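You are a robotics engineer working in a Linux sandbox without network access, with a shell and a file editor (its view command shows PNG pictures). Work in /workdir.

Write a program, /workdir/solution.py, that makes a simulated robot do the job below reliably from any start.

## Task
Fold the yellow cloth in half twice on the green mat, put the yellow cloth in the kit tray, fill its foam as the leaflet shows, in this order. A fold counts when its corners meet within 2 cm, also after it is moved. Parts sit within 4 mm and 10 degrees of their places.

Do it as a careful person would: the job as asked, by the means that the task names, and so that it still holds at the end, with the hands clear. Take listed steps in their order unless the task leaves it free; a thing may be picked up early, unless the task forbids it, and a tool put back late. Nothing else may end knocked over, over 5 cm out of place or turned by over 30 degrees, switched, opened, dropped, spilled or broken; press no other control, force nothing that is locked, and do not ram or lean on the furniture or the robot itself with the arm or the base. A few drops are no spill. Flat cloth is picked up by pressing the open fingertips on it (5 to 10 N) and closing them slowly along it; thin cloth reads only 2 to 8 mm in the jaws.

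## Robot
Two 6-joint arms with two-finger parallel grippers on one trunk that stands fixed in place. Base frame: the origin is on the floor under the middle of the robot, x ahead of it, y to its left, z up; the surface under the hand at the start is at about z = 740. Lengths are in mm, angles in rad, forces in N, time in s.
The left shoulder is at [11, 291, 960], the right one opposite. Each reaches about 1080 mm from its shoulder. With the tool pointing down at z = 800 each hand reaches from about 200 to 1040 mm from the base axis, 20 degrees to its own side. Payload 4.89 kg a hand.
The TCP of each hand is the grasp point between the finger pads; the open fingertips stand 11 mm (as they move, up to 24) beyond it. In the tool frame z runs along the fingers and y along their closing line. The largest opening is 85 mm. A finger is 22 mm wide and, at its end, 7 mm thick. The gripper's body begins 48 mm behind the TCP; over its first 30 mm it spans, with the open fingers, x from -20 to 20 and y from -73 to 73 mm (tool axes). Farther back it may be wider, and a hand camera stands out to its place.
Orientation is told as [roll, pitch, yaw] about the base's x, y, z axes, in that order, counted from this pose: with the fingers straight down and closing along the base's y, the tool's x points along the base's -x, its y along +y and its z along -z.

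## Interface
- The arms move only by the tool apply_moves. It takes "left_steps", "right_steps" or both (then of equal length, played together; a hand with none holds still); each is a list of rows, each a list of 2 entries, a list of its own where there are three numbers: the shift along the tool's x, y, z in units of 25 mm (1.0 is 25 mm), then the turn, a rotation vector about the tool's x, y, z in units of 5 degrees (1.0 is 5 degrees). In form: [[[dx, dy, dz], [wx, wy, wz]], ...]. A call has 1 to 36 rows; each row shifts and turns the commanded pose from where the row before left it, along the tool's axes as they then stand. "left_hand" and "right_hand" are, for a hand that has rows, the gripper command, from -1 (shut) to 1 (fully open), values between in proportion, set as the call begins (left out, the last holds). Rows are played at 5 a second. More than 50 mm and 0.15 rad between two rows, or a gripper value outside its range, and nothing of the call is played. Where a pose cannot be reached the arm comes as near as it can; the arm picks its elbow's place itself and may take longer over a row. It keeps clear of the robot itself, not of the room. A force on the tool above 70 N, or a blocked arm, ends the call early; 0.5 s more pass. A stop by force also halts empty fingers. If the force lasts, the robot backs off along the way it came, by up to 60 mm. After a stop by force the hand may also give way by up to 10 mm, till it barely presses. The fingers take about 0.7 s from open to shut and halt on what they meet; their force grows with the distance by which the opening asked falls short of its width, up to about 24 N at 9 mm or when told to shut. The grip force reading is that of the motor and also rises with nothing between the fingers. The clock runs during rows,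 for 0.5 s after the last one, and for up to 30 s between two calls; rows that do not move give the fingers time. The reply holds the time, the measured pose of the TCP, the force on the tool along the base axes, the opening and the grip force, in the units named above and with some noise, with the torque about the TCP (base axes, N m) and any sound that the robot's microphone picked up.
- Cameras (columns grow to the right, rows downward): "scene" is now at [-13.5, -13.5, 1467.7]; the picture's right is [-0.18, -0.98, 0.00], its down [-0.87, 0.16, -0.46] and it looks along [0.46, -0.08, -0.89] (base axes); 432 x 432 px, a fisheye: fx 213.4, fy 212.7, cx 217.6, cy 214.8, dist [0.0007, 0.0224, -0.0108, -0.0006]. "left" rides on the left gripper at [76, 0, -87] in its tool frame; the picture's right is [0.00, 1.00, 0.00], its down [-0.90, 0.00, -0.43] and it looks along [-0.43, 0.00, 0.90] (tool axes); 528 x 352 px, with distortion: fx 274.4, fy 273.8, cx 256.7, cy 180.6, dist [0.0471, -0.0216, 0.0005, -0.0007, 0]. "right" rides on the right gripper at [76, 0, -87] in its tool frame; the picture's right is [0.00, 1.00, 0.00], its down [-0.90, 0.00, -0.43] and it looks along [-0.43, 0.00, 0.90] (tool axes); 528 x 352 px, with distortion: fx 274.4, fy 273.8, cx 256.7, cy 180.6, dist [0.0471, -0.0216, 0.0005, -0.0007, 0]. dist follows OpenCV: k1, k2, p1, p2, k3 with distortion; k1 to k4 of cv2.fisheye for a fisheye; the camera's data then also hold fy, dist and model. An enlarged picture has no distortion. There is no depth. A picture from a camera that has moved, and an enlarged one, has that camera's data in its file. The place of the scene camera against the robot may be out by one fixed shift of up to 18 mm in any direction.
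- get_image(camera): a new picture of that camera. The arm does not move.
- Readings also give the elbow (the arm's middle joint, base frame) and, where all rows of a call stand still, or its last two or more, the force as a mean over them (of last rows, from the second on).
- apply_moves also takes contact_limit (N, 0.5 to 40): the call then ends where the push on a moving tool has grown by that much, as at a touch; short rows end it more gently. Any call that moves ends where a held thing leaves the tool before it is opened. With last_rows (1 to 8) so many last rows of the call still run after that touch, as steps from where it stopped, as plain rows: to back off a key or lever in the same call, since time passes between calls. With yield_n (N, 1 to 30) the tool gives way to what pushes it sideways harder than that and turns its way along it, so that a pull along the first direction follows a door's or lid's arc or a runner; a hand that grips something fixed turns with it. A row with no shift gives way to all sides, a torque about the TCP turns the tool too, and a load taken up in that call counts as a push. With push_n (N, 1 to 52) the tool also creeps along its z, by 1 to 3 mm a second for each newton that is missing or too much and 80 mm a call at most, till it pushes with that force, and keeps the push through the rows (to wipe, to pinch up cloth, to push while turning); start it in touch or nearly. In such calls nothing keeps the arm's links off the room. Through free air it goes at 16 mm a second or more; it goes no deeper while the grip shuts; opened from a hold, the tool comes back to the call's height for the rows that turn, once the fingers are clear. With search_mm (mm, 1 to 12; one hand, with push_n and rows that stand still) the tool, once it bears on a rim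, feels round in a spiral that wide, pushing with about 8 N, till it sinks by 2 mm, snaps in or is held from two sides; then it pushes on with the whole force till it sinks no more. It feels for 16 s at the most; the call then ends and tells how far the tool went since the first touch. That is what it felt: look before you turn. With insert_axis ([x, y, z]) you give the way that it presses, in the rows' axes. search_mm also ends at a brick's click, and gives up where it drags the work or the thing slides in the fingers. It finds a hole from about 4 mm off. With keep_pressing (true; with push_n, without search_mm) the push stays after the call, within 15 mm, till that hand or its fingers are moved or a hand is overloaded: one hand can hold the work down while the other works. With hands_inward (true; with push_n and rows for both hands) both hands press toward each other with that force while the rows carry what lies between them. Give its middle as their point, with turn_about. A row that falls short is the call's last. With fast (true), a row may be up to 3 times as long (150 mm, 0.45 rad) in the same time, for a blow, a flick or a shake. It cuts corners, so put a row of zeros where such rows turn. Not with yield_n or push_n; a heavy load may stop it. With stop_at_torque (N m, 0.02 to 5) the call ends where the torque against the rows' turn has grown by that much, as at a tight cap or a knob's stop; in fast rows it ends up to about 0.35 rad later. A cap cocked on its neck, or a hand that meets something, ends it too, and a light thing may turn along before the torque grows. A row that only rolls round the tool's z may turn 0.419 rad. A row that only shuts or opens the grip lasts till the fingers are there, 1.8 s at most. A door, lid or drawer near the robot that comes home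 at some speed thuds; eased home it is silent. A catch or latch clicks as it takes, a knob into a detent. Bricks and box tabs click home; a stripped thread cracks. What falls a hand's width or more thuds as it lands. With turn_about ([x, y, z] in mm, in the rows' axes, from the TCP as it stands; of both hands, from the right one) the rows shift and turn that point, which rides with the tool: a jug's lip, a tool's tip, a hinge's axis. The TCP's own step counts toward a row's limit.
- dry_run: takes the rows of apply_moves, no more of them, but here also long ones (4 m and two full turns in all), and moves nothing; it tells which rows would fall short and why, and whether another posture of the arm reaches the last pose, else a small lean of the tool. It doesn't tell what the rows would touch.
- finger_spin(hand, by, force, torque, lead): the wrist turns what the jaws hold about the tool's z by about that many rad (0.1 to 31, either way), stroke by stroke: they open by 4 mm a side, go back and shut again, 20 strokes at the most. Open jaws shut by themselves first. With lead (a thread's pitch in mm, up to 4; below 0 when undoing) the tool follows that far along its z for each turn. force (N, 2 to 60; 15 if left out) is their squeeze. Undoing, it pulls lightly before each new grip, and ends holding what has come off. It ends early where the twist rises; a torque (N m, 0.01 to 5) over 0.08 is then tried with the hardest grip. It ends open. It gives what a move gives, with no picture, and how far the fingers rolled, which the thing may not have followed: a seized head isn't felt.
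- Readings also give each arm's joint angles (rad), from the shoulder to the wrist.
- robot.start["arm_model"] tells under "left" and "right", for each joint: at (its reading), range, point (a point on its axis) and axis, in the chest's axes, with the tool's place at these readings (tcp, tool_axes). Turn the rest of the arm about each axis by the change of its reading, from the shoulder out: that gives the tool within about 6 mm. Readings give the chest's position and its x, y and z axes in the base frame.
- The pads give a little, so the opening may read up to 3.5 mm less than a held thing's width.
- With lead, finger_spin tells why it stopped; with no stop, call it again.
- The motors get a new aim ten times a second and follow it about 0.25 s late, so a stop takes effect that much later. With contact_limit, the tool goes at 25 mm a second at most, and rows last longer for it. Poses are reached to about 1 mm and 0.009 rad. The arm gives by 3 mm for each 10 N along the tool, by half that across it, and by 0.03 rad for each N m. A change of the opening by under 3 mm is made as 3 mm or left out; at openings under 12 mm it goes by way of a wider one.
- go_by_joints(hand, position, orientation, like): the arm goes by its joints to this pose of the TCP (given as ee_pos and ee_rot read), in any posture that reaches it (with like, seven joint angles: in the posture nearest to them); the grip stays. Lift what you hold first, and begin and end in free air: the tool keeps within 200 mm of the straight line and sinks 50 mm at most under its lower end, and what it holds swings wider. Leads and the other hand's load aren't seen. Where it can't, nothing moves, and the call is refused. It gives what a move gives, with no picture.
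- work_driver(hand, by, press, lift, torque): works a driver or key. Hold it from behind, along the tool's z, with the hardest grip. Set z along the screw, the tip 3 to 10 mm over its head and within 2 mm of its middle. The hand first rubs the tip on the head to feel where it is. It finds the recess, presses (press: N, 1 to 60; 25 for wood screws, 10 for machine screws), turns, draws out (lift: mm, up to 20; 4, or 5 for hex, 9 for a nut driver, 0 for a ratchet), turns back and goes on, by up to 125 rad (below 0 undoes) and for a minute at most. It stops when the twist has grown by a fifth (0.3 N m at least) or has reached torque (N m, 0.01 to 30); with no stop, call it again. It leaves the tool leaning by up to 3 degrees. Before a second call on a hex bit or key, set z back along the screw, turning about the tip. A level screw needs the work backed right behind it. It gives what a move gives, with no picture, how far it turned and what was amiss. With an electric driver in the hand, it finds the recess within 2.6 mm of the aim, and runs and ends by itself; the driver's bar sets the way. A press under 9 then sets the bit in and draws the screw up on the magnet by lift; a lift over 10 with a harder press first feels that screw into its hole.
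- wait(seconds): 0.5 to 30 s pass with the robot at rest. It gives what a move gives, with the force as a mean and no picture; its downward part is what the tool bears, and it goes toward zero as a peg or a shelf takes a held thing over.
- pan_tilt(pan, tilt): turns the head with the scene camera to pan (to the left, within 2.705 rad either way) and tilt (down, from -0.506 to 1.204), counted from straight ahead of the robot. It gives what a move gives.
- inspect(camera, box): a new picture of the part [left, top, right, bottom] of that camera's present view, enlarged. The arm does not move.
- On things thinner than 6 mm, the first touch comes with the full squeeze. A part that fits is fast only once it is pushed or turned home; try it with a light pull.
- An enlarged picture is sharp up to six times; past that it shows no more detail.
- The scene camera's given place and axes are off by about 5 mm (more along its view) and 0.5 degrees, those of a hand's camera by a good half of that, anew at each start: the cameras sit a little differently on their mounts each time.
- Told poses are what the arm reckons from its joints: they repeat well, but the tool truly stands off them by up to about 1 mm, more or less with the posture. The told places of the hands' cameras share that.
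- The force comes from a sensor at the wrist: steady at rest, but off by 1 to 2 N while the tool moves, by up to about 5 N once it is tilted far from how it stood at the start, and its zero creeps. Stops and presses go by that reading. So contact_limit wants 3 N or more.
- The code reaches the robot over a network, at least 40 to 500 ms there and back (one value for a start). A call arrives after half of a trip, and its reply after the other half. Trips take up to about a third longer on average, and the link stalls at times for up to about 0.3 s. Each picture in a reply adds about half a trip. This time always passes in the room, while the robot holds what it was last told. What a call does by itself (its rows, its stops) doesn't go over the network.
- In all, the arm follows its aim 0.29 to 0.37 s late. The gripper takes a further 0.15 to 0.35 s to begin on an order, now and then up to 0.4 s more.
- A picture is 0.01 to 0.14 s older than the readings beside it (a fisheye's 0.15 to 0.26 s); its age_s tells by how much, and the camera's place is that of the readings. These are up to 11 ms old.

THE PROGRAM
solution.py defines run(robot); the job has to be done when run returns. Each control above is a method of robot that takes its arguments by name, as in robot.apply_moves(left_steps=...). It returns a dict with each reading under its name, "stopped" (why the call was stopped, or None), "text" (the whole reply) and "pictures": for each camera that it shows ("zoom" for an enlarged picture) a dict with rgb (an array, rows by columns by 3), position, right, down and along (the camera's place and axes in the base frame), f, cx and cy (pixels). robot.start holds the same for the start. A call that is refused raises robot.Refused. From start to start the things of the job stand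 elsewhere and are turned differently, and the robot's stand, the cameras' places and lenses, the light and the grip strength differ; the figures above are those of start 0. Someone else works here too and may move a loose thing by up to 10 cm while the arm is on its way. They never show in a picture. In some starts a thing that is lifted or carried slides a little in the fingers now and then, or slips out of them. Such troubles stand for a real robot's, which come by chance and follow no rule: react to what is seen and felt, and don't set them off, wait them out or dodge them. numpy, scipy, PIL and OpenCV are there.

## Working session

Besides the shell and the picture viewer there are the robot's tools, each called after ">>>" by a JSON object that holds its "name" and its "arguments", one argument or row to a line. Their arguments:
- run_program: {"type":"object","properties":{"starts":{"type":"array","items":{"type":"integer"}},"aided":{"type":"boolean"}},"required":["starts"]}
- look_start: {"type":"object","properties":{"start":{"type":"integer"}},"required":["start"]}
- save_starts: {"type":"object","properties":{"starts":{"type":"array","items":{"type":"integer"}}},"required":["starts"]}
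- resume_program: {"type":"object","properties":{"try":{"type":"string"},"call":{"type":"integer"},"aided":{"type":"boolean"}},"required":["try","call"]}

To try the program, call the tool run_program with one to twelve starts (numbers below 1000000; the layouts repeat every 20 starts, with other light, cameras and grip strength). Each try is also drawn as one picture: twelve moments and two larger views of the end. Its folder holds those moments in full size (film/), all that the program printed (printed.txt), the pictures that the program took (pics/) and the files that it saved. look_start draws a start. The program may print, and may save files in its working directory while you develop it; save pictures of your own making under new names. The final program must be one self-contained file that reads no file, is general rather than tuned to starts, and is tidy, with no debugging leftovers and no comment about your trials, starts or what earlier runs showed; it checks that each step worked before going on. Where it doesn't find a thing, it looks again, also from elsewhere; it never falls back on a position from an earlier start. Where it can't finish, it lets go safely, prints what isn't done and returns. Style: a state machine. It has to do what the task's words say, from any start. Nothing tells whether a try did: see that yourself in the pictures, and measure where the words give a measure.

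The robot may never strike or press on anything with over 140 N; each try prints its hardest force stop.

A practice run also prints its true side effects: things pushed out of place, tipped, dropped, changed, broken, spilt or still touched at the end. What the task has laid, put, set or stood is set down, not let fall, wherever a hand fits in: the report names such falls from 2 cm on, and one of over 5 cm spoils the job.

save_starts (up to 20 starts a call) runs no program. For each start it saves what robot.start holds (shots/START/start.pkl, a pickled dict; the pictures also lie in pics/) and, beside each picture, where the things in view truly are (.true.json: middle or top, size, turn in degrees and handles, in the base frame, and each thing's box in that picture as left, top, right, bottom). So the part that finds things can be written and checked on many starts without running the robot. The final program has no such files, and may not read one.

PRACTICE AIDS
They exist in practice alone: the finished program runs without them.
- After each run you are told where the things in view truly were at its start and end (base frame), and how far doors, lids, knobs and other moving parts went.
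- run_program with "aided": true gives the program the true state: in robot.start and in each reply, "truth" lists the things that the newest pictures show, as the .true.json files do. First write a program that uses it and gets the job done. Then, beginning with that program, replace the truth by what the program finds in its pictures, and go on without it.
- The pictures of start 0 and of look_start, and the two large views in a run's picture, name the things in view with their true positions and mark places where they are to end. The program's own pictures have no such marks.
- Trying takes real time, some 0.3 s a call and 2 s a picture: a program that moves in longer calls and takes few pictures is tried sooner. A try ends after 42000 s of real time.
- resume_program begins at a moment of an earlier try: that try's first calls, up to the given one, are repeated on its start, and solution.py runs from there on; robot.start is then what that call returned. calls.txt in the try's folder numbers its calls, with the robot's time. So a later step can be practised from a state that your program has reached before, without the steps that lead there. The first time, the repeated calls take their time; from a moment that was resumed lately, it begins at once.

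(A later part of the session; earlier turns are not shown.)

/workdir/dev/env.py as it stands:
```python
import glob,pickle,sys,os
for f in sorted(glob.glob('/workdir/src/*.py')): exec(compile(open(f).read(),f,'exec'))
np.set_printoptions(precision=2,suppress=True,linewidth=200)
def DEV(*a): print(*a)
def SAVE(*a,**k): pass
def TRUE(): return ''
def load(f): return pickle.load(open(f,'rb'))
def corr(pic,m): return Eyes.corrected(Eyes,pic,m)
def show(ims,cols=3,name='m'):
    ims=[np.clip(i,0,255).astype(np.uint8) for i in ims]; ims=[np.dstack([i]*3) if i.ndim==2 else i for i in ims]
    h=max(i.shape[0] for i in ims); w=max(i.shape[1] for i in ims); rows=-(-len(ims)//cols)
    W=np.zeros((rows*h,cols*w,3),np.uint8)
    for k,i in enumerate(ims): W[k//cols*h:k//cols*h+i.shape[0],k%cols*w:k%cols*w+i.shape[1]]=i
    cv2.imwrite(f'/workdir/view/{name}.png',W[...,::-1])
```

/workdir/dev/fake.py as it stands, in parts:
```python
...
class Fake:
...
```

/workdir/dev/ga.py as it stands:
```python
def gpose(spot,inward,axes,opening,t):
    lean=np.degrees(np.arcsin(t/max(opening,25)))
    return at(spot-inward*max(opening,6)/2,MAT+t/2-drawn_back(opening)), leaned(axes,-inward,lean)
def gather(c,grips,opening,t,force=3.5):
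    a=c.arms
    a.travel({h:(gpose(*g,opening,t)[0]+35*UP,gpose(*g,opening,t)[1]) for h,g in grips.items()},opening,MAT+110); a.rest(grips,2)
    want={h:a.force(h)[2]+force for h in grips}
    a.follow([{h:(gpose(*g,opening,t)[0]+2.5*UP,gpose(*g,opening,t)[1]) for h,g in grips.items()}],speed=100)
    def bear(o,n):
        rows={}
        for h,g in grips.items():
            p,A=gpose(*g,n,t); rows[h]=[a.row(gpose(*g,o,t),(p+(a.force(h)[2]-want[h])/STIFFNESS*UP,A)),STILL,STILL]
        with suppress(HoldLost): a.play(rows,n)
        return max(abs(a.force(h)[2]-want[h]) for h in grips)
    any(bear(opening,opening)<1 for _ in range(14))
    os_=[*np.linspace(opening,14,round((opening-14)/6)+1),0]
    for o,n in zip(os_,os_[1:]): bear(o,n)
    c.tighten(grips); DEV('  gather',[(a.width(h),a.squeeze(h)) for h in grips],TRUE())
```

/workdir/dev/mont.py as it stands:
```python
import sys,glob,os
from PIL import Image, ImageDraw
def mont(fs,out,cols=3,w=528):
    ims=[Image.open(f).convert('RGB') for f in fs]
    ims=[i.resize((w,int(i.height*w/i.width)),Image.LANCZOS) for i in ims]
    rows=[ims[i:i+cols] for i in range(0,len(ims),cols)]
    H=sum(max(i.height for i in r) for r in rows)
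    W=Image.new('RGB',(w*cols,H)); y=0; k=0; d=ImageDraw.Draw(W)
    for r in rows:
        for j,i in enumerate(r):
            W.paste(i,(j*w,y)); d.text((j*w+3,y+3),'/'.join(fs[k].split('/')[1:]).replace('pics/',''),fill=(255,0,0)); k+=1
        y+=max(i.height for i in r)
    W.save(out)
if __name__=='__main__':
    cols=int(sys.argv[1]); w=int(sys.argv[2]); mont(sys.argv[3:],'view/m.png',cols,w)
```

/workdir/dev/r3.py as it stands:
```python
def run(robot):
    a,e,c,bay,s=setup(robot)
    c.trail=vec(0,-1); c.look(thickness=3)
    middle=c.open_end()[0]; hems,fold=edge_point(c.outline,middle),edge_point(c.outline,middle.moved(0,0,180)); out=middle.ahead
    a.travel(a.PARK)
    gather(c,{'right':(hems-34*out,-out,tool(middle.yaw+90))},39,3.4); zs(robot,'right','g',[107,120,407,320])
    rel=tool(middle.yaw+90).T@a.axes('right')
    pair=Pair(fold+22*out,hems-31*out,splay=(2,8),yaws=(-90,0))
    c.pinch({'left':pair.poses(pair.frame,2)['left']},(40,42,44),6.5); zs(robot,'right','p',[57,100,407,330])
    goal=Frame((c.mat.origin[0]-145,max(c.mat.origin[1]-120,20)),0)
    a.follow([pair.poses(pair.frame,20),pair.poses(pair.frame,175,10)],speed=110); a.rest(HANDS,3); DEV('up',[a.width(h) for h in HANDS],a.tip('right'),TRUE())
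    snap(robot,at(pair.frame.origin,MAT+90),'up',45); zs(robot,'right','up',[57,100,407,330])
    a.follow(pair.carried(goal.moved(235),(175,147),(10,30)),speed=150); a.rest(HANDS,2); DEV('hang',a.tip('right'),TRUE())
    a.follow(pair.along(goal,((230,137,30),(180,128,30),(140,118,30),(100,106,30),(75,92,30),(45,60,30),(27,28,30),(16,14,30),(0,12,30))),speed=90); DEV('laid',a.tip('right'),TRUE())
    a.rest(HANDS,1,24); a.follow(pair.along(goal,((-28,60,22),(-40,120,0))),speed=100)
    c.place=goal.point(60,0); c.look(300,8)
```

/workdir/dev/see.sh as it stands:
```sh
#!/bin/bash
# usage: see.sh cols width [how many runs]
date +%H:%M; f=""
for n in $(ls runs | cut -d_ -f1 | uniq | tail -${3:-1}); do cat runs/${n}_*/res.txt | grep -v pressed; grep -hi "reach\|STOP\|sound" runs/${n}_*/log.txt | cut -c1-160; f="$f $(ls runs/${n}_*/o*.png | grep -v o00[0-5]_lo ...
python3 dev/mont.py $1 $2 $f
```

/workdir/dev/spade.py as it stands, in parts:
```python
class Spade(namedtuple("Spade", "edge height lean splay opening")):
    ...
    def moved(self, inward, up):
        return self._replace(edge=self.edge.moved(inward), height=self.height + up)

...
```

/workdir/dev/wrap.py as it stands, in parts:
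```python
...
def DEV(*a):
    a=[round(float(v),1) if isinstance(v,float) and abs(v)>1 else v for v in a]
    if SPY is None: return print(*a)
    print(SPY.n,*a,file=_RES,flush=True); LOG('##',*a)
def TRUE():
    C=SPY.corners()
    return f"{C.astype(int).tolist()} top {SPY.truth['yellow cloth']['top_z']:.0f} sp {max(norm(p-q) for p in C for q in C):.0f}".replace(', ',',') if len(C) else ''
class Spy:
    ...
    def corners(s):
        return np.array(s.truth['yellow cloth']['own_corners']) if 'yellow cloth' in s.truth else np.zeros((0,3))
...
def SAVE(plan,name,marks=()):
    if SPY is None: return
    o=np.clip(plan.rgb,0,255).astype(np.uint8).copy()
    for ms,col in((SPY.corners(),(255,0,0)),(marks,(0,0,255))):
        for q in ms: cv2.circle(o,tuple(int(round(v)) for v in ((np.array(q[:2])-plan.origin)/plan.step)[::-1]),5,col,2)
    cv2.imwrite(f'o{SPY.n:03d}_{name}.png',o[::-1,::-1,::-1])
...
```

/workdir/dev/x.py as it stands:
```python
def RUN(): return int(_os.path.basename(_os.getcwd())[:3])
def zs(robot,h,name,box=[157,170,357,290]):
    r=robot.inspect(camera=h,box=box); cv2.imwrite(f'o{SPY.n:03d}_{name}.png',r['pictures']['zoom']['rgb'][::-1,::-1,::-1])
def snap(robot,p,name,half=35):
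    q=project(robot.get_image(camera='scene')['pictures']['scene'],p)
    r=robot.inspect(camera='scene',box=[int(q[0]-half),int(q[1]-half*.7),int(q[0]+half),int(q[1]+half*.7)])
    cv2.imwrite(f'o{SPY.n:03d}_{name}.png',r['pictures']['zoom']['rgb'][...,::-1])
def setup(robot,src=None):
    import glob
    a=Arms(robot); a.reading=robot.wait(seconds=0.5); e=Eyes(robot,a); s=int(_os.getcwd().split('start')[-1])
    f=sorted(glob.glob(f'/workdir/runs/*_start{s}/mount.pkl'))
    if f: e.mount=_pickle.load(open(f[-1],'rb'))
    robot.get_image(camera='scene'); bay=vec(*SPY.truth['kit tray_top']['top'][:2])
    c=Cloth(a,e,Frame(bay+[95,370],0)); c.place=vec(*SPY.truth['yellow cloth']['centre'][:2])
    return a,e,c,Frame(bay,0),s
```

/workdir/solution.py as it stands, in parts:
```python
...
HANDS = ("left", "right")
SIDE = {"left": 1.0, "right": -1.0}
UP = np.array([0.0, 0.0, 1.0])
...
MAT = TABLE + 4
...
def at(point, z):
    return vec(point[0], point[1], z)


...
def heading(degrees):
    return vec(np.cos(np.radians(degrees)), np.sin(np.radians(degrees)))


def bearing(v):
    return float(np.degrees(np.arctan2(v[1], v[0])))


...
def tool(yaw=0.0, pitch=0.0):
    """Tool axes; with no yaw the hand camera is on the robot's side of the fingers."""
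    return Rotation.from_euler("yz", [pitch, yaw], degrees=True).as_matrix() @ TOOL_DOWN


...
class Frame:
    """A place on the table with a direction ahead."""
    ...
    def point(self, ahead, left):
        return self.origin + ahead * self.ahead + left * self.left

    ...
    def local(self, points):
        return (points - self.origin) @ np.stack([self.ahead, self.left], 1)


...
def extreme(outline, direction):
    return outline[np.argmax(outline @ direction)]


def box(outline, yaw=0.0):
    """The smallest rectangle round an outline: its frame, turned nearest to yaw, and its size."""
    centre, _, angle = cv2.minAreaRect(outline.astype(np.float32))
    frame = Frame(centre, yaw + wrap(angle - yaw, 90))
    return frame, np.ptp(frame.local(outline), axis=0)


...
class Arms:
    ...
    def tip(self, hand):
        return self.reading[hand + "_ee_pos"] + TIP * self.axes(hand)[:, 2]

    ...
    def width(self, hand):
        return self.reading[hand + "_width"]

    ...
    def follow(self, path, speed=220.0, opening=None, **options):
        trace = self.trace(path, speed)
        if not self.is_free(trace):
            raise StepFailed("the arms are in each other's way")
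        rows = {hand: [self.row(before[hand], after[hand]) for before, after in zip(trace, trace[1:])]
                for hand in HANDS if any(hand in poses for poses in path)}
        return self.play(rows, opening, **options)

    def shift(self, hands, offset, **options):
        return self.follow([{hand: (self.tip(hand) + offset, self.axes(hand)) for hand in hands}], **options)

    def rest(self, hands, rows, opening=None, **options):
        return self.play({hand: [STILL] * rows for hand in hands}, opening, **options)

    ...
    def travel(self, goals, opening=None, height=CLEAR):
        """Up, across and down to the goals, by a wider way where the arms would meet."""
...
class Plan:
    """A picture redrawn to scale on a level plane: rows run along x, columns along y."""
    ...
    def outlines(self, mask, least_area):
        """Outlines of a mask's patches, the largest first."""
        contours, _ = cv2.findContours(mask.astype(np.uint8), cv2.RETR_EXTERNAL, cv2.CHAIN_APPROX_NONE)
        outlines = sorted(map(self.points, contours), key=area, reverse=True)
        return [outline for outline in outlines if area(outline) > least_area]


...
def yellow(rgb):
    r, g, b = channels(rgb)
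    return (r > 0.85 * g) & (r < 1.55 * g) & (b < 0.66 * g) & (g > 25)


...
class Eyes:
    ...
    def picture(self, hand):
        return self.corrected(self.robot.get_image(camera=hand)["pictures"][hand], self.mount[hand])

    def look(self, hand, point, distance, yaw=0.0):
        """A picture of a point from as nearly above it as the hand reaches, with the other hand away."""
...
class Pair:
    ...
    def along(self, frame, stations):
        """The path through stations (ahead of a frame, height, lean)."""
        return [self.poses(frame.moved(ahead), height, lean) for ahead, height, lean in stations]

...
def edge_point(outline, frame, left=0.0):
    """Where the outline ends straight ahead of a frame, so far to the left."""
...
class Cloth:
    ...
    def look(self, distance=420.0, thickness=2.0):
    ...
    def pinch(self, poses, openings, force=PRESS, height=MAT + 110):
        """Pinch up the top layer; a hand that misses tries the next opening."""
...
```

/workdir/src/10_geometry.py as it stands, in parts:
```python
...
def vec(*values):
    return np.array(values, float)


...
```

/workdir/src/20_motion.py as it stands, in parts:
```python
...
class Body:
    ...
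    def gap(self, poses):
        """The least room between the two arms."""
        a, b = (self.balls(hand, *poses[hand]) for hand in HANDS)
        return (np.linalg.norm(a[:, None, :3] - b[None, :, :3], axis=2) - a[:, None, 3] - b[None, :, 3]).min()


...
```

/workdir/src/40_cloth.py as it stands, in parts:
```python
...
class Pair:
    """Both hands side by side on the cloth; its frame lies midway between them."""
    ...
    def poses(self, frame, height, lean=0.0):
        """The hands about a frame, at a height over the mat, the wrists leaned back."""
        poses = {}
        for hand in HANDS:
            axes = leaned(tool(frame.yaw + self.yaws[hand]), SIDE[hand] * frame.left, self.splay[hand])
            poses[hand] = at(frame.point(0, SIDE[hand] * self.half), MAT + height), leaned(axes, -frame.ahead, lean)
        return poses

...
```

>>> {"name": "resume_program", "arguments": {
  "try": "080_start9",
  "call": 75,
  "aided": true
}}

```text
start 9: the program ran to its end; ended at 205 s after 21 calls; force stops 0; side effects: microfibre is still touched; picture: runs/092_start9/film.png
truly, at the start (base frame, mm): yellow cloth middle [674.0, 271.0, 758.0], its own corners [[657.0, 314.0, 748.0], [591.0, 285.0, 745.0], [753.0, 163.0, 745.0], [802.0, 311.0, 745.0]], 33% lying open; green mat top [675.0, 180.0, 744.0], turned 90.0 degrees; kit tray top [580.0, -190.0, 744.0], turned -90.0 degrees; blue spray bottle middle [605.0, -358.0, 789.0], turned -51.0 degrees; red primer bottle middle [350.0, -285.0, 774.0], turned 3.0 degrees; green wax tube middle [674.0, -349.0, 780.0], turned 54.0 degrees; pocket squeegee middle [509.0, -345.0, 789.0], turned -90.0 degrees; felt block middle [663.0, -451.0, 770.0], turned -61.0 degrees; cleaning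 kit leaflet middle [897.0, -355.0, 873.0], turned -91.0 degrees; kit tray middle [630.0, -190.0, 755.0], turned -90.0 degrees
truly, at the end (base frame, mm): yellow cloth middle [652.0, 76.0, 747.0], its own corners [[799.0, 5.0, 745.0], [511.0, 6.0, 751.0], [508.0, 10.0, 751.0], [793.0, 4.0, 746.0]], 48% lying open; green mat top [675.0, 180.0, 744.0], turned 90.0 degrees; kit tray top [580.0, -190.0, 744.0], turned -90.0 degrees; red primer bottle middle [350.0, -285.0, 774.0], turned 3.0 degrees; pocket squeegee middle [509.0, -345.0, 789.0], turned -90.0 degrees; kit tray middle [630.0, -190.0, 755.0], turned -90.0 degrees
```

```bash
cd /workdir && bash dev/see.sh 3 500
```

```text
15:08
5 look 43925 [303. 152.] -0.39788818359375 [[803,6,745],[506,6,752],[502,10,752],[797,4,746]] top 754 sp 301
18   gather [(6.5, 16.1)] [[799,5,745],[511,6,751],[508,10,751],[793,4,746]] top 761 sp 291
21 FAILED the arms are in each other's way
```

View /workdir/view/m.png

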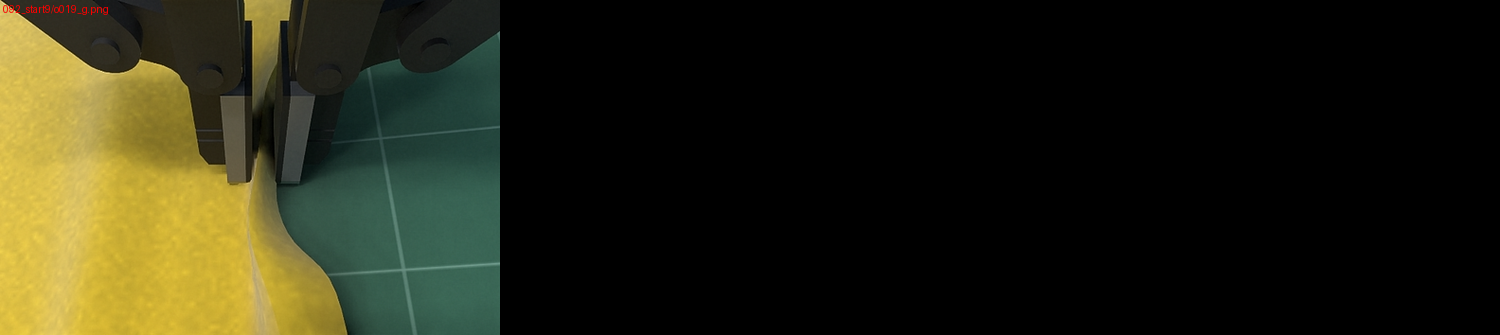

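```bash
cd /workdir && cat > /tmp/g.py <<'E'
exec(open('/workdir/dev/env.py').read()); exec(open('/workdir/dev/fake.py').read())
b=Fake().body
for sp in ((2,8),(6,8),(10,8),(14,8)):
    p=Pair(vec(652,130),vec(652,33),splay=sp,yaws=(-90,0))
    print(sp,[round(b.gap(p.poses(p.frame.moved(d),h,l))) for d,h,l in ((0,0,0),(100,147,30),(-120,10,30))], [round(b.gap({'left':p.poses(p.frame,h)['left'],'right':p.poses(p.frame,0)['right']})) for h in (30,60,110,200)])
E
python3 /tmp/g.py
```

```text
(2, 8) [10, 10, 10] [16, 14, 32, 51]
(6, 8) [18, 18, 18] [20, 17, 40, 54]
(10, 8) [26, 26, 26] [23, 20, 42, 57]
(14, 8) [34, 34, 34] [26, 23, 44, 60]
```

```bash
cd /workdir && sed -i 's/splay=(2,8)/splay=(7,8)/' dev/r3.py && cat src/*.py dev/x.py dev/ga.py dev/r3.py dev/wrap.py > solution.py
```

```text
(no output)
```

>>> {"name": "resume_program", "arguments": {
  "try": "080_start9",
  "call": 75,
  "aided": true
}}

```text
start 9: the program ran to its end; ended at 258 s after 45 calls; force stops 0; side effects: none; picture: runs/093_start9/film.png
truly, at the start (base frame, mm): yellow cloth middle [674.0, 271.0, 758.0], its own corners [[657.0, 314.0, 748.0], [591.0, 285.0, 745.0], [753.0, 163.0, 745.0], [802.0, 311.0, 745.0]], 33% lying open; green mat top [675.0, 180.0, 744.0], turned 90.0 degrees; kit tray top [580.0, -190.0, 744.0], turned -90.0 degrees; blue spray bottle middle [605.0, -358.0, 789.0], turned -51.0 degrees; red primer bottle middle [350.0, -285.0, 774.0], turned 3.0 degrees; green wax tube middle [674.0, -349.0, 780.0], turned 54.0 degrees; pocket squeegee middle [509.0, -345.0, 789.0], turned -90.0 degrees; felt block middle [663.0, -451.0, 770.0], turned -61.0 degrees; cleaning kit leaflet middle [897.0, -355.0, 873.0], turned -91.0 degrees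; kit tray middle [630.0, -190.0, 755.0], turned -90.0 degrees
truly, at the end (base frame, mm): yellow cloth middle [583.0, 49.0, 751.0], its own corners [[656.0, -27.0, 745.0], [608.0, -36.0, 746.0], [611.0, -36.0, 745.0], [648.0, -26.0, 747.0]], 26% lying open; green mat top [675.0, 180.0, 744.0], turned 90.0 degrees; kit tray top [580.0, -190.0, 744.0], turned -90.0 degrees; blue spray bottle middle [605.0, -358.0, 789.0], turned -51.0 degrees; red primer bottle middle [350.0, -285.0, 774.0], turned 3.0 degrees; green wax tube middle [674.0, -349.0, 780.0], turned 54.0 degrees; pocket squeegee middle [509.0, -345.0, 789.0], turned -90.0 degrees; felt block middle [663.0, -451.0, 770.0], turned -61.0 degrees; kit tray middle [630.0, -190.0, 755.0], turned -90.0 degrees; cleaning kit leaflet middle [897.0, -355.0, 873.0], turned -91.0 degrees
```

```bash
cd /workdir && bash dev/see.sh 3 500
```

```text
15:17
5 look 43925 [303. 152.] -0.39788818359375 [[803,6,745],[506,6,752],[502,10,752],[797,4,746]] top 754 sp 301
19   gather [(6.0, 17.6)] [[800,5,745],[510,6,751],[507,10,751],[793,4,746]] top 761 sp 293
31   take {'left': (3.1, 3.4)} [[799,9,745],[510,13,752],[508,19,749],[792,11,747]] top 760 sp 291
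34 up [1.9, 6.0] [651.8  34.3 918.4] [[687,-15,815],[602,-5,820],[599,-4,821],[685,-15,825]] top 935 sp 89
39 hang [765.5  12.5 891.2] [[804,-39,798],[720,-18,776],[719,-18,777],[801,-38,808]] top 913 sp 90
40 laid [530.2  13.4 756.3] [[655,-27,745],[608,-36,746],[611,-36,745],[648,-26,747]] top 780 sp 48
45 look 21924 [157. 160.] -6.6 [[656,-27,745],[608,-36,746],[611,-36,745],[648,-26,747]] top 779 sp 49
```

View /workdir/view/m.png

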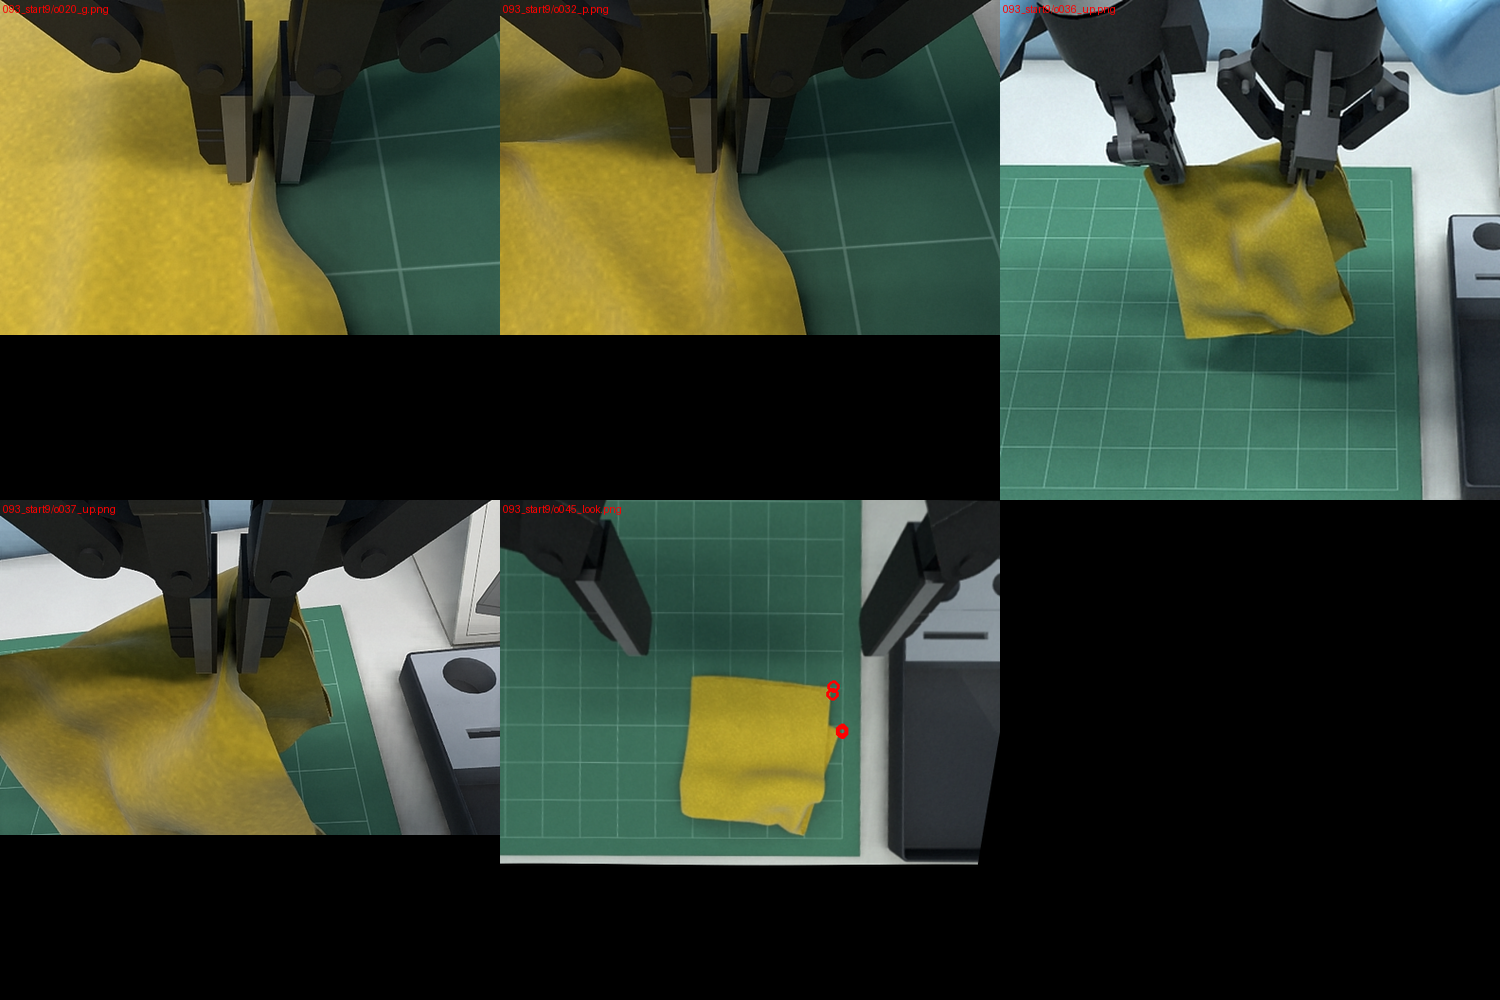

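```bash
cd /workdir; for d in runs/080_start* runs/075* runs/076* runs/077*; do if grep -q "over" $d/res.txt; then echo == $d; grep -B9 -A2 " over" $d/res.txt | grep -v "pressed\|FOLD\|widths" | tail -7 | sed "s/[{}']//g" | cut -c1-170; fi; done
```

```text
== runs/080_start1
145   hangs [2.7, 2.7] [[850,-77,760],[568,-71,765],[556,-71,763],[852,-77,764]] top 905 sp 296
151 look 44880 [302. 153.] 0.21620947122573853 [[854,5,747],[566,15,753],[559,7,759],[852,5,749]] top 759 sp 295
171   take left: (6.1, 5.2), right: (9.9, 21.6) [[854,5,747],[584,16,759],[581,10,766],[852,5,749]] top 766 sp 274
173   hangs [5.4, 9.9] [[592,111,745],[542,137,938],[580,11,1050],[586,19,759]] top 1050 sp 321
177   goal 3.6 [ -4. -68.] [-14.  92.] [[588,111,745],[737,125,748],[767,11,855],[623,10,745]] top 855 sp 233
178   over [652.5  24.8 768.8] [[589,112,745],[726,128,752],[647,19,789],[623,10,745]] top 789 sp 157
183 look 26579 [196. 185.] 6.4 [[589,116,745],[727,128,749],[623,26,750],[623,10,745]] top 784 sp 157
== runs/080_start11
150   hangs [2.4, 2.8] [[854,-71,761],[567,-69,766],[559,-71,768],[852,-72,767]] top 907 sp 295
156 look 44542 [300. 154.] 0.6295985579490662 [[855,7,745],[566,13,753],[561,13,758],[853,7,747]] top 758 sp 294
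175   take left: (4.4, 31.3), right: (2.8, 8.6) [[855,7,745],[590,15,756],[589,24,759],[853,7,747]] top 764 sp 267
177   hangs [4.4, 2.8] [[591,29,750],[584,14,1040],[584,24,1043],[587,10,765]] top 1047 sp 293
181   goal 6.1 [  9.5 -80. ] [-6.5 69. ] [[613,22,745],[773,13,847],[773,22,850],[632,0,745]] top 853 sp 191
182   over [666.3  17.4 768.3] [[612,22,745],[666,10,778],[665,20,781],[632,-1,745]] top 785 sp 64
187 look 24046 [165. 159.] 0.0 [[612,22,745],[652,2,755],[640,9,758],[632,-1,745]] top 770 sp 46
== runs/080_start12
125   hangs [2.7, 2.7] [[804,-72,762],[520,-63,763],[506,-64,764],[801,-73,765]] top 907 sp 298
131 look 44491 [302. 152.] 0.0 [[805,6,745],[510,8,751],[505,8,755],[801,6,747]] top 755 sp 300
148   take left: (4.4, 34.9), right: (4.1, 35.1) [[805,6,745],[534,19,759],[532,18,765],[801,6,747]] top 765 sp 274
150   hangs [4.4, 4.1] [[539,12,760],[535,20,1043],[534,18,1049],[538,7,766]] top 1049 sp 289
154   goal -2.3 [ -9. -69.] [-3.5 70.5] [[566,10,746],[722,19,848],[721,18,854],[582,3,745]] top 854 sp 189
155   over [599.5  22.6 768.3] [[566,10,746],[598,23,781],[597,22,787],[582,3,745]] top 787 sp 53
160 look 22477 [152. 158.] -0.45835113525390625 [[566,10,745],[570,18,758],[571,17,760],[582,3,745]] top 765 sp 23
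== runs/080_start8
117   hangs [2.5, 2.5] [[849,-115,759],[572,-109,767],[557,-111,765],[851,-115,764]] top 905 sp 294
123 look 44252 [302. 153.] 0.2170284241437912 [[851,-34,745],[574,-20,752],[556,-33,754],[852,-33,746]] top 755 sp 296
142   take left: (3.1, 6.9), right: (3.1, 30.8) [[851,-34,745],[589,-21,751],[585,-31,774],[852,-33,746]] top 774 sp 268
144   hangs [3.1, 2.5] [[587,-5,747],[586,-22,1031],[584,-31,1054],[574,-19,761]] top 1054 sp 308
148   goal -3.1 [-11. -65.] [-3.  80.5] [[607,-14,749],[772,-22,839],[771,-31,862],[625,-26,753]] top 862 sp 200
149   over [648.  -14.5 767.6] [[606,-14,748],[648,-15,770],[645,-25,794],[625,-27,753]] top 794 sp 61
154 look 22904 [160. 156.] 0.0 [[606,-14,748],[635,-15,753],[619,-25,757],[625,-27,753]] top 767 sp 29
== runs/080_start9
69   hangs [2.4, 2.4] [[800,-75,760],[508,-78,762],[503,-76,766],[797,-76,765]] top 905 sp 297
75 look 43909 [303. 152.] -0.39788818359375 [[803,6,745],[506,6,752],[502,10,752],[797,4,746]] top 754 sp 301
91   take left: (3.1, 28.7), right: (7.9, 18.4) [[803,6,745],[535,11,755],[530,11,757],[797,4,746]] top 768 sp 273
93   hangs [1.9, 7.9] [[519,49,745],[573,165,899],[531,12,1041],[507,10,764]] top 1044 sp 299
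97   goal -0.9240453527727084 [  0.5 -97. ] [ 3. 58.] [[539,51,745],[704,199,755],[719,11,848],[574,-18,749]] top 851 sp 253
98   over [608.7  -2.6 768.6] [[538,51,745],[683,186,748],[604,-11,780],[574,-18,749]] top 789 sp 231
103 look 28146 [188. 202.] 12.6 [[536,51,745],[667,196,756],[601,-3,747],[575,-20,750]] top 793 sp 235
== runs/075_start3
13   pinned [0.8, 0.1]
25   shut [(3.6, 37.6), (5.5, 7.5)] [[587,9,745],[586,12,749],[849,9,749],[856,5,750]] top 764 sp 270
27   hangs [[553,9,1031],[553,12,1035],[549,24,766],[554,17,761]] top 1047 sp 274
31   goal 0.397880961834602 [-20.  -65.5] [-21.   78.5] [[740,8,835],[740,12,839],[603,14,745],[591,15,745]] top 853 sp 176
32   over [array([0.3, 0.7, 0.4]), array([0.1, 0.5, 0.1])] [[634,19,755],[633,22,759],[603,14,745],[591,15,745]] top 773 sp 45
35   open [[620,22,751],[622,24,758],[603,14,745],[591,14,745]] top 770 sp 35
38   open [[620,21,749],[619,23,750],[603,14,745],[591,14,745]] top 767 sp 30
```

```bash
cd /workdir && cat > dev/r4.py <<'E'
def take_sides(c,D,bite,t):
    a=c.arms
    frame=box(c.outline,c.mat.yaw)[0]; end=np.mean([frame.local(q)[0] for q in c.corners(frame.yaw+180,45)]); line=frame.moved(end+D)
    a.travel(a.PARK)
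    sides={h:edge_point(c.outline,line.moved(0,0,90*SIDE[h])) for h in HANDS}
    pair=Pair(*(sides[h]-SIDE[h]*(bite-3)*frame.left for h in HANDS),splay=18,yaws=(0,0))
    for h in ('right','left'):
        inward=-SIDE[h]*frame.left
        gather(c,{h:(sides[h]+bite*inward,inward,tool(frame.yaw))},bite+5,t); zs(SPY,h,'g',[107,120,407,330])
        if h=='right':
            pair.splay[h]=32; a.follow([{h:pair.poses(pair.frame,9)[h]}]); pair.splay[h]=18
    return pair
def run(robot):
    a,e,c,bay,s=setup(robot)
    c.trail=vec(0,-1); c.look(thickness=3); D=55
    pair=take_sides(c,D,34,3.4)
    end=Frame((c.mat.origin[0]-90,pair.frame.origin[1]),0)
    a.follow([pair.poses(pair.frame.moved(3),20),pair.poses(pair.frame.moved(40),90),pair.poses(pair.frame.moved(70),240),pair.poses(end.moved(-115),240)],speed=120); a.rest(HANDS,3)
    DEV('hang',[a.width(h) for h in HANDS],a.tip('right'),TRUE()); snap(robot,at(end.point(-115,0),MAT+130),'up',55)
    a.follow(pair.along(end.moved(-115),((0,222,0),(50,213,0),(90,203,0),(130,191,0),(155,177,0),(185,145,0),(215,105,0),(195,70,0))),speed=90); a.rest(HANDS,1); DEV('half',a.tip('right'),TRUE())
    q={}
    for h in HANDS:
        plan=Plan(e.picture(h),end.point(0,SIDE[h]*75),70,MAT+3,0.5); SAVE(plan,'corner')
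        q[h]=extreme(plan.outlines(yellow(plan.rgb),300)[0],heading(180-25*SIDE[h]))
    DEV('seen',q)
    goal=Frame(q['right'],bearing(q['left']-q['right'])-90).moved(0,pair.half+31)
    a.follow(pair.along(goal,((D+5,40,0),(D-5,22,0),(D,12,0))),speed=60); DEV('laid',a.tip('right'),TRUE()); zs(robot,'right','laid',[107,120,407,340])
    a.rest(HANDS,2,30); a.shift(HANDS,50*UP,speed=80)
    c.place=goal.point(75,0); c.look(300,8)
E
cat src/*.py dev/x.py dev/ga.py dev/r4.py dev/wrap.py > solution.py
cat > /tmp/g.py <<'E'
exec(open('/workdir/dev/env.py').read()); exec(open('/workdir/dev/fake.py').read())
b=Fake().body
for d in (88,64):
  for sp in ((5,32),(18,18),(14,14),(5,25),(10,36)):
    p=Pair(vec(560,33+d),vec(560,33),splay=sp,yaws=(0,0))
    print(d,sp,[round(b.gap(p.poses(p.frame.moved(d),h,l))) for d,h,l in ((0,0,0),(200,147,0),(-100,240,0))], [round(b.gap({'left':p.poses(p.frame,h)['left'],'right':p.poses(p.frame,0)['right']})) for h in (30,60,110,200)])
E
python3 /tmp/g.py
```

```text
88 (5, 32) [5, 5, 5] [9, 25, 62, 115]
88 (18, 18) [2, 2, 2] [10, 29, 49, 78]
88 (14, 14) [-12, -12, -12] [-2, 21, 30, 52]
88 (5, 25) [-7, -7, -7] [-3, 17, 51, 86]
88 (10, 36) [20, 20, 20] [24, 39, 72, 131]
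64 (5, 32) [-19, -19, -19] [-13, 10, 42, 95]
64 (18, 18) [-22, -22, -22] [-9, 10, 27, 55]
64 (14, 14) [-36, -36, -36] [-17, 0, 7, 29]
64 (5, 25) [-30, -30, -30] [-22, 5, 28, 65]
64 (10, 36) [-4, -4, -4] [2, 22, 51, 117]
```

>>> {"name": "resume_program", "arguments": {
  "try": "080_start9",
  "call": 75,
  "aided": true
}}

```text
start 9: the program ran to its end; ended at 237 s after 39 calls; force stops 0; side effects: microfibre is still touched; picture: runs/094_start9/film.png
truly, at the start (base frame, mm): yellow cloth middle [674.0, 271.0, 758.0], its own corners [[657.0, 314.0, 748.0], [591.0, 285.0, 745.0], [753.0, 163.0, 745.0], [802.0, 311.0, 745.0]], 33% lying open; green mat top [675.0, 180.0, 744.0], turned 90.0 degrees; kit tray top [580.0, -190.0, 744.0], turned -90.0 degrees; blue spray bottle middle [605.0, -358.0, 789.0], turned -51.0 degrees; red primer bottle middle [350.0, -285.0, 774.0], turned 3.0 degrees; green wax tube middle [674.0, -349.0, 780.0], turned 54.0 degrees; pocket squeegee middle [509.0, -345.0, 789.0], turned -90.0 degrees; felt block middle [663.0, -451.0, 770.0], turned -61.0 degrees; cleaning kit leaflet middle [897.0, -355.0, 873.0], turned -91.0 degrees; kit tray middle [630.0, -190.0, 755.0], turned -90.0 degrees
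truly, at the end (base frame, mm): yellow cloth middle [651.0, 75.0, 749.0], its own corners [[799.0, 4.0, 745.0], [512.0, 20.0, 751.0], [514.0, 10.0, 760.0], [791.0, 3.0, 746.0]], 46% lying open; green mat top [675.0, 180.0, 744.0], turned 90.0 degrees; kit tray top [580.0, -190.0, 744.0], turned -90.0 degrees; blue spray bottle middle [605.0, -358.0, 789.0], turned -51.0 degrees; red primer bottle middle [350.0, -285.0, 774.0], turned 3.0 degrees; pocket squeegee middle [509.0, -345.0, 789.0], turned -90.0 degrees; felt block middle [663.0, -451.0, 770.0], turned -61.0 degrees; kit tray middle [630.0, -190.0, 755.0], turned -90.0 degrees
```

```bash
cd /workdir && bash dev/see.sh 4 400
```

```text
15:22
5 look 43925 [303. 152.] -0.39788818359375 [[803,6,745],[506,6,752],[502,10,752],[797,4,746]] top 754 sp 301
20   gather [(2.4, 28.6)] [[799,4,745],[514,22,750],[515,14,763],[792,2,746]] top 763 sp 286
38   gather [(4.3, 3.4)] [[799,4,745],[512,20,751],[514,10,760],[791,3,746]] top 765 sp 288
39 FAILED the arms are in each other's way
```

View /workdir/view/m.png

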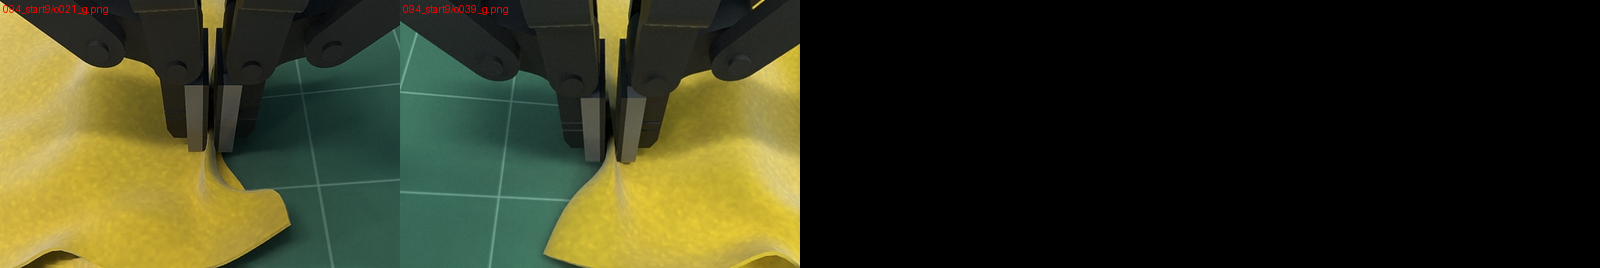

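```bash
cd /workdir && sed -i 's/splay=18/splay=22/; s/pair.splay\[h\]=32/pair.splay[h]=36/; s/pair.splay\[h\]=18/pair.splay[h]=22/; s/D=55/D=68/; s/((0,222,0),(50,213,0),(90,203,0),(130,191,0),(155,177,0),(185,145,0),(215,105,0),(195,70,0))/((0,210,0),(50,201,0),(90,191,0),(130,179,0),(155,165,0),(185,135,0),(215,95,0),(205,70,0))/' dev/r4.py && cat src/*.py dev/x.py dev/ga.py dev/r4.py dev/wrap.py > solution.py
```

```text
(no output)
```

>>> {"name": "resume_program", "arguments": {
  "try": "080_start9",
  "call": 75,
  "aided": true
}}

```text
start 9: the program ran to its end; ended at 252 s after 48 calls; force stops 0; side effects: none; picture: runs/095_start9/film.png
truly, at the start (base frame, mm): yellow cloth middle [674.0, 271.0, 758.0], its own corners [[657.0, 314.0, 748.0], [591.0, 285.0, 745.0], [753.0, 163.0, 745.0], [802.0, 311.0, 745.0]], 33% lying open; green mat top [675.0, 180.0, 744.0], turned 90.0 degrees; kit tray top [580.0, -190.0, 744.0], turned -90.0 degrees; blue spray bottle middle [605.0, -358.0, 789.0], turned -51.0 degrees; red primer bottle middle [350.0, -285.0, 774.0], turned 3.0 degrees; green wax tube middle [674.0, -349.0, 780.0], turned 54.0 degrees; pocket squeegee middle [509.0, -345.0, 789.0], turned -90.0 degrees; felt block middle [663.0, -451.0, 770.0], turned -61.0 degrees; cleaning kit leaflet middle [897.0, -355.0, 873.0], turned -91.0 degrees; kit tray middle [630.0, -190.0, 755.0], turned -90.0 degrees
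truly, at the end (base frame, mm): yellow cloth middle [652.0, 114.0, 755.0], its own corners [[543.0, 68.0, 746.0], [601.0, 131.0, 756.0], [584.0, 65.0, 751.0], [619.0, 8.0, 749.0]], 27% lying open; green mat top [675.0, 180.0, 744.0], turned 90.0 degrees; kit tray top [580.0, -190.0, 744.0], turned -90.0 degrees; blue spray bottle middle [605.0, -358.0, 789.0], turned -51.0 degrees; red primer bottle middle [350.0, -285.0, 774.0], turned 3.0 degrees; green wax tube middle [674.0, -349.0, 780.0], turned 54.0 degrees; pocket squeegee middle [509.0, -345.0, 789.0], turned -90.0 degrees; felt block middle [663.0, -451.0, 770.0], turned -61.0 degrees; kit tray middle [630.0, -190.0, 755.0], turned -90.0 degrees; cleaning kit leaflet middle [897.0, -355.0, 873.0], turned -91.0 degrees
```

```bash
cd /workdir && bash dev/see.sh 4 400
```

```text
15:27
5 look 43925 [303. 152.] -0.39788818359375 [[803,6,745],[506,6,752],[502,10,752],[797,4,746]] top 754 sp 301
19   gather [(2.4, 28.5)] [[800,5,745],[516,17,753],[513,10,762],[794,3,746]] top 762 sp 288
32   gather [(1.9, 28.7)] [[800,5,745],[513,16,750],[512,10,752],[792,3,746]] top 763 sp 288
35 hang [1.9, 2.4] [470.2  35.1 983.9] [[535,70,745],[418,128,832],[413,8,977],[484,29,797]] top 997 sp 269
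39 half [675.2  35.5 814.9] [[543,68,745],[602,131,756],[618,9,807],[617,9,750]] top 828 sp 133
41 seen {'left': array([580.5, 134. ]), 'right': array([575.5,  63. ])}
42 laid [646.4  89.7 756.1] [[543,68,745],[599,133,752],[586,66,756],[619,8,749]] top 778 sp 127
48 look 22512 [160. 181.] -22.0 [[543,68,746],[601,131,756],[584,65,751],[619,8,749]] top 781 sp 125
```

View /workdir/view/m.png

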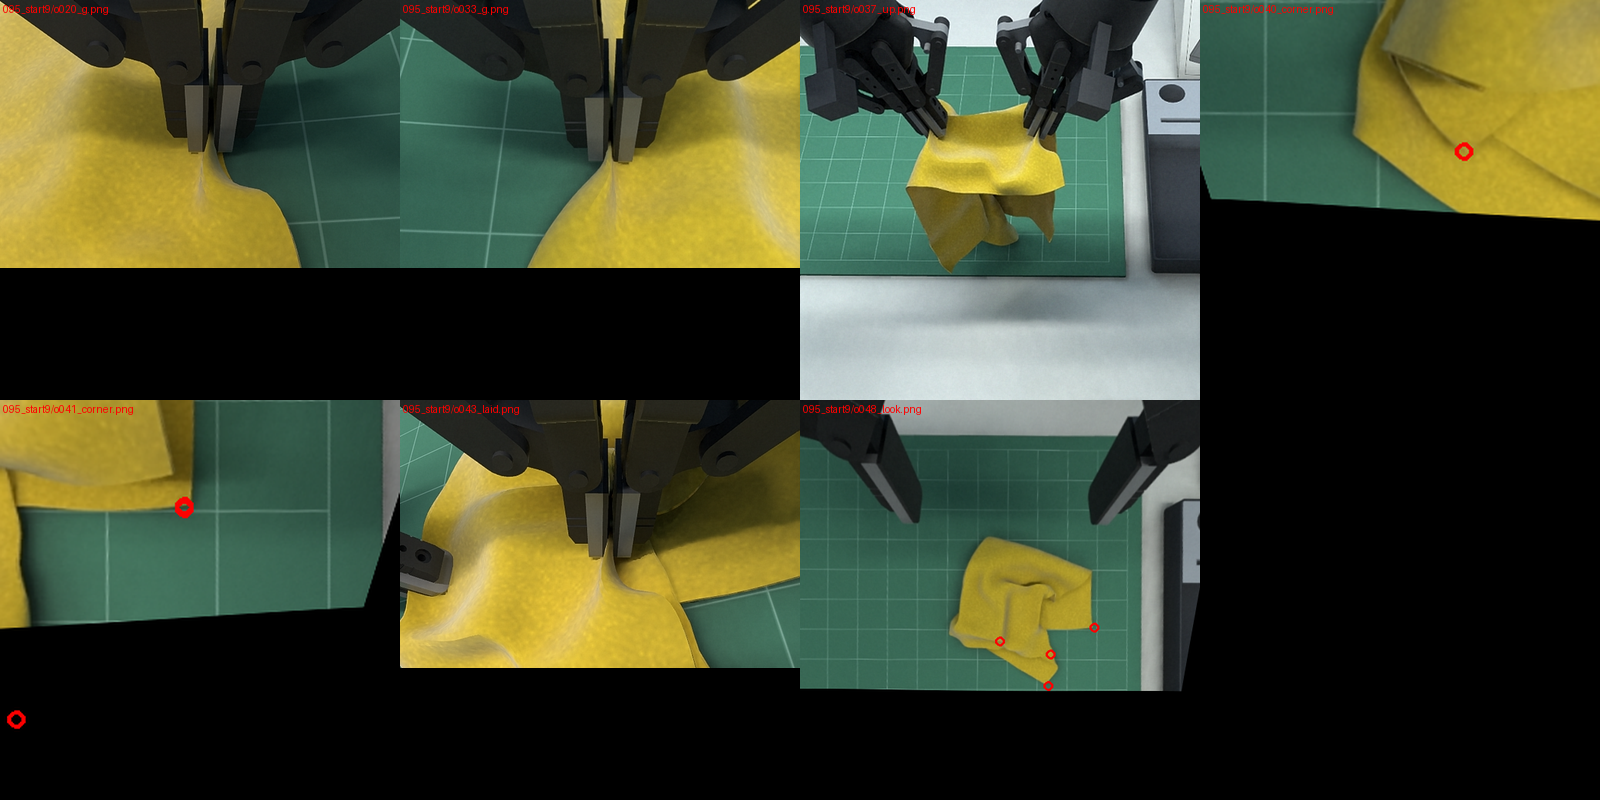

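```bash
cd /workdir; cat > dev/r5.py <<'E'
def take_corners(c,out,deep=17,opening=66):
    a=c.arms
    frame=box(c.outline,out+180)[0]
    spots=[q+deep*heading(frame.yaw-45*SIDE[h]) for h,q in zip(HANDS,c.corners(frame.yaw+180)[::-1])]
    pair=Pair(*spots,splay=8,yaws=(-45,45)); a.travel(a.PARK)
    for h in ('right','left'):
        pair.splay[h]=0
        c.pinch({h:pair.poses(pair.frame,0)[h]},(opening,),6); zs(SPY,h,'g',[137,140,377,330])
        if h=='right':
            pair.splay[h]=20; a.follow([{h:pair.poses(pair.frame,6)[h]}])
        pair.splay[h]=8
    return pair
def run(robot):
    a,e,c,bay,s=setup(robot)
    c.trail=vec(0,-1); c.look(thickness=3)
    pair=take_corners(c,180); D=12
    end=Frame((c.mat.origin[0]-90,pair.frame.origin[1]),0)
    a.follow([pair.poses(pair.frame.moved(3),20),pair.poses(pair.frame.moved(40),90),pair.poses(pair.frame.moved(70),290),pair.poses(end.moved(-105),290)],speed=120); a.rest(HANDS,3)
    DEV('hang',[a.width(h) for h in HANDS],a.tip('right'),TRUE()); snap(robot,at(end.point(-105,0),MAT+170),'up',60)
    a.follow(pair.along(end.moved(-105),((0,270,0),(50,261,0),(95,250,0),(140,235,0),(170,215,0),(200,180,0),(225,130,0),(215,105,0),(190,85,0))),speed=90); a.rest(HANDS,1); DEV('half',a.tip('right'),TRUE())
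    q={}
    for h in HANDS:
        plan=Plan(e.picture(h),end.point(0,SIDE[h]*75),70,MAT+3,0.5); SAVE(plan,'corner')
        q[h]=extreme(plan.outlines(yellow(plan.rgb),300)[0],heading(180-35*SIDE[h]))
    DEV('seen',q)
    goal=Frame(q['right'],bearing(q['left']-q['right'])-90).moved(0,pair.half+D)
    a.follow(pair.along(goal,((D+35,50,0),(D+8,22,0),(D,10,0))),speed=60); DEV('laid',a.tip('right'),TRUE()); zs(robot,'right','laid',[137,140,377,330])
    a.rest(HANDS,2,50); a.shift(HANDS,50*UP,speed=80)
    c.place=goal.point(75,0); c.look(300,8)
E
cat src/*.py dev/x.py dev/r5.py dev/wrap.py > solution.py
cat > /tmp/g.py <<'E'
exec(open('/workdir/dev/env.py').read()); exec(open('/workdir/dev/fake.py').read())
b=Fake().body
for d in (126,):
  for sp in ((0,0),(0,12),(0,20),(8,8),(5,5),(14,-5)):
    p=Pair(vec(520,17+d),vec(520,17),splay=sp,yaws=(-45,45))
    print(d,sp,[round(b.gap(p.poses(p.frame.moved(d),h,l))) for d,h,l in ((0,0,0),(200,147,0),(-50,290,0))], [round(b.gap({'left':p.poses(p.frame,h)['left'],'right':p.poses(p.frame,0)['right']})) for h in (30,60,110,200)])
E
python3 /tmp/g.py
```

```text
126 (0, 0) [8, 8, 8] [14, 14, 15, 17]
126 (0, 12) [28, 28, 28] [31, 45, 56, 73]
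126 (0, 20) [41, 41, 41] [44, 55, 81, 107]
126 (8, 8) [34, 34, 34] [39, 53, 55, 68]
126 (5, 5) [24, 24, 24] [30, 45, 41, 49]
126 (14, -5) [24, 24, 24] [33, 28, 21, 15]
```

>>> {"name": "resume_program", "arguments": {
  "try": "080_start9",
  "call": 75,
  "aided": true
}}

```text
start 9: the program ran to its end; ended at 280 s after 55 calls; force stops 0; side effects: none; picture: runs/096_start9/film.png
truly, at the start (base frame, mm): yellow cloth middle [674.0, 271.0, 758.0], its own corners [[657.0, 314.0, 748.0], [591.0, 285.0, 745.0], [753.0, 163.0, 745.0], [802.0, 311.0, 745.0]], 33% lying open; green mat top [675.0, 180.0, 744.0], turned 90.0 degrees; kit tray top [580.0, -190.0, 744.0], turned -90.0 degrees; blue spray bottle middle [605.0, -358.0, 789.0], turned -51.0 degrees; red primer bottle middle [350.0, -285.0, 774.0], turned 3.0 degrees; green wax tube middle [674.0, -349.0, 780.0], turned 54.0 degrees; pocket squeegee middle [509.0, -345.0, 789.0], turned -90.0 degrees; felt block middle [663.0, -451.0, 770.0], turned -61.0 degrees; cleaning kit leaflet middle [897.0, -355.0, 873.0], turned -91.0 degrees; kit tray middle [630.0, -190.0, 755.0], turned -90.0 degrees
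truly, at the end (base frame, mm): yellow cloth middle [652.0, 95.0, 759.0], its own corners [[528.0, 127.0, 746.0], [624.0, 116.0, 759.0], [647.0, 14.0, 764.0], [662.0, -10.0, 749.0]], 25% lying open; green mat top [675.0, 180.0, 744.0], turned 90.0 degrees; kit tray top [580.0, -190.0, 744.0], turned -90.0 degrees; blue spray bottle middle [605.0, -358.0, 789.0], turned -51.0 degrees; red primer bottle middle [350.0, -285.0, 774.0], turned 3.0 degrees; green wax tube middle [674.0, -349.0, 780.0], turned 54.0 degrees; pocket squeegee middle [509.0, -345.0, 789.0], turned -90.0 degrees; felt block middle [663.0, -451.0, 770.0], turned -61.0 degrees; kit tray middle [630.0, -190.0, 755.0], turned -90.0 degrees; cleaning kit leaflet middle [897.0, -355.0, 873.0], turned -91.0 degrees
```

```bash
cd /workdir && bash dev/see.sh 4 400
```

```text
15:32
5 look 43925 [303. 152.] -0.39788818359375 [[803,6,745],[506,6,752],[502,10,752],[797,4,746]] top 754 sp 301
23   take {'right': (4.1, 5.7)} [[786,-4,745],[501,14,754],[518,27,774],[778,-5,746]] top 774 sp 286
39   take {'left': (1.7, 28.9)} [[784,-5,745],[502,19,746],[515,19,776],[775,-7,745]] top 778 sp 283
42 hang [1.7, 3.6] [ 481.2   24.7 1032.9] [[490,126,749],[462,157,951],[485,24,1061],[473,14,812]] top 1061 sp 328
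46 half [670.4  23.7 828.9] [[528,128,746],[657,116,788],[674,23,857],[660,-10,749]] top 857 sp 211
48 seen {'left': array([528.5, 128.9]), 'right': array([654.5,   3.4])}
49 laid [653.6  19.7 753.6] [[528,128,746],[623,116,758],[657,19,783],[662,-10,749]] top 799 sp 192
55 look 20766 [186. 174.] 20.5 [[528,127,746],[624,116,759],[647,14,764],[662,-10,749]] top 796 sp 192
```

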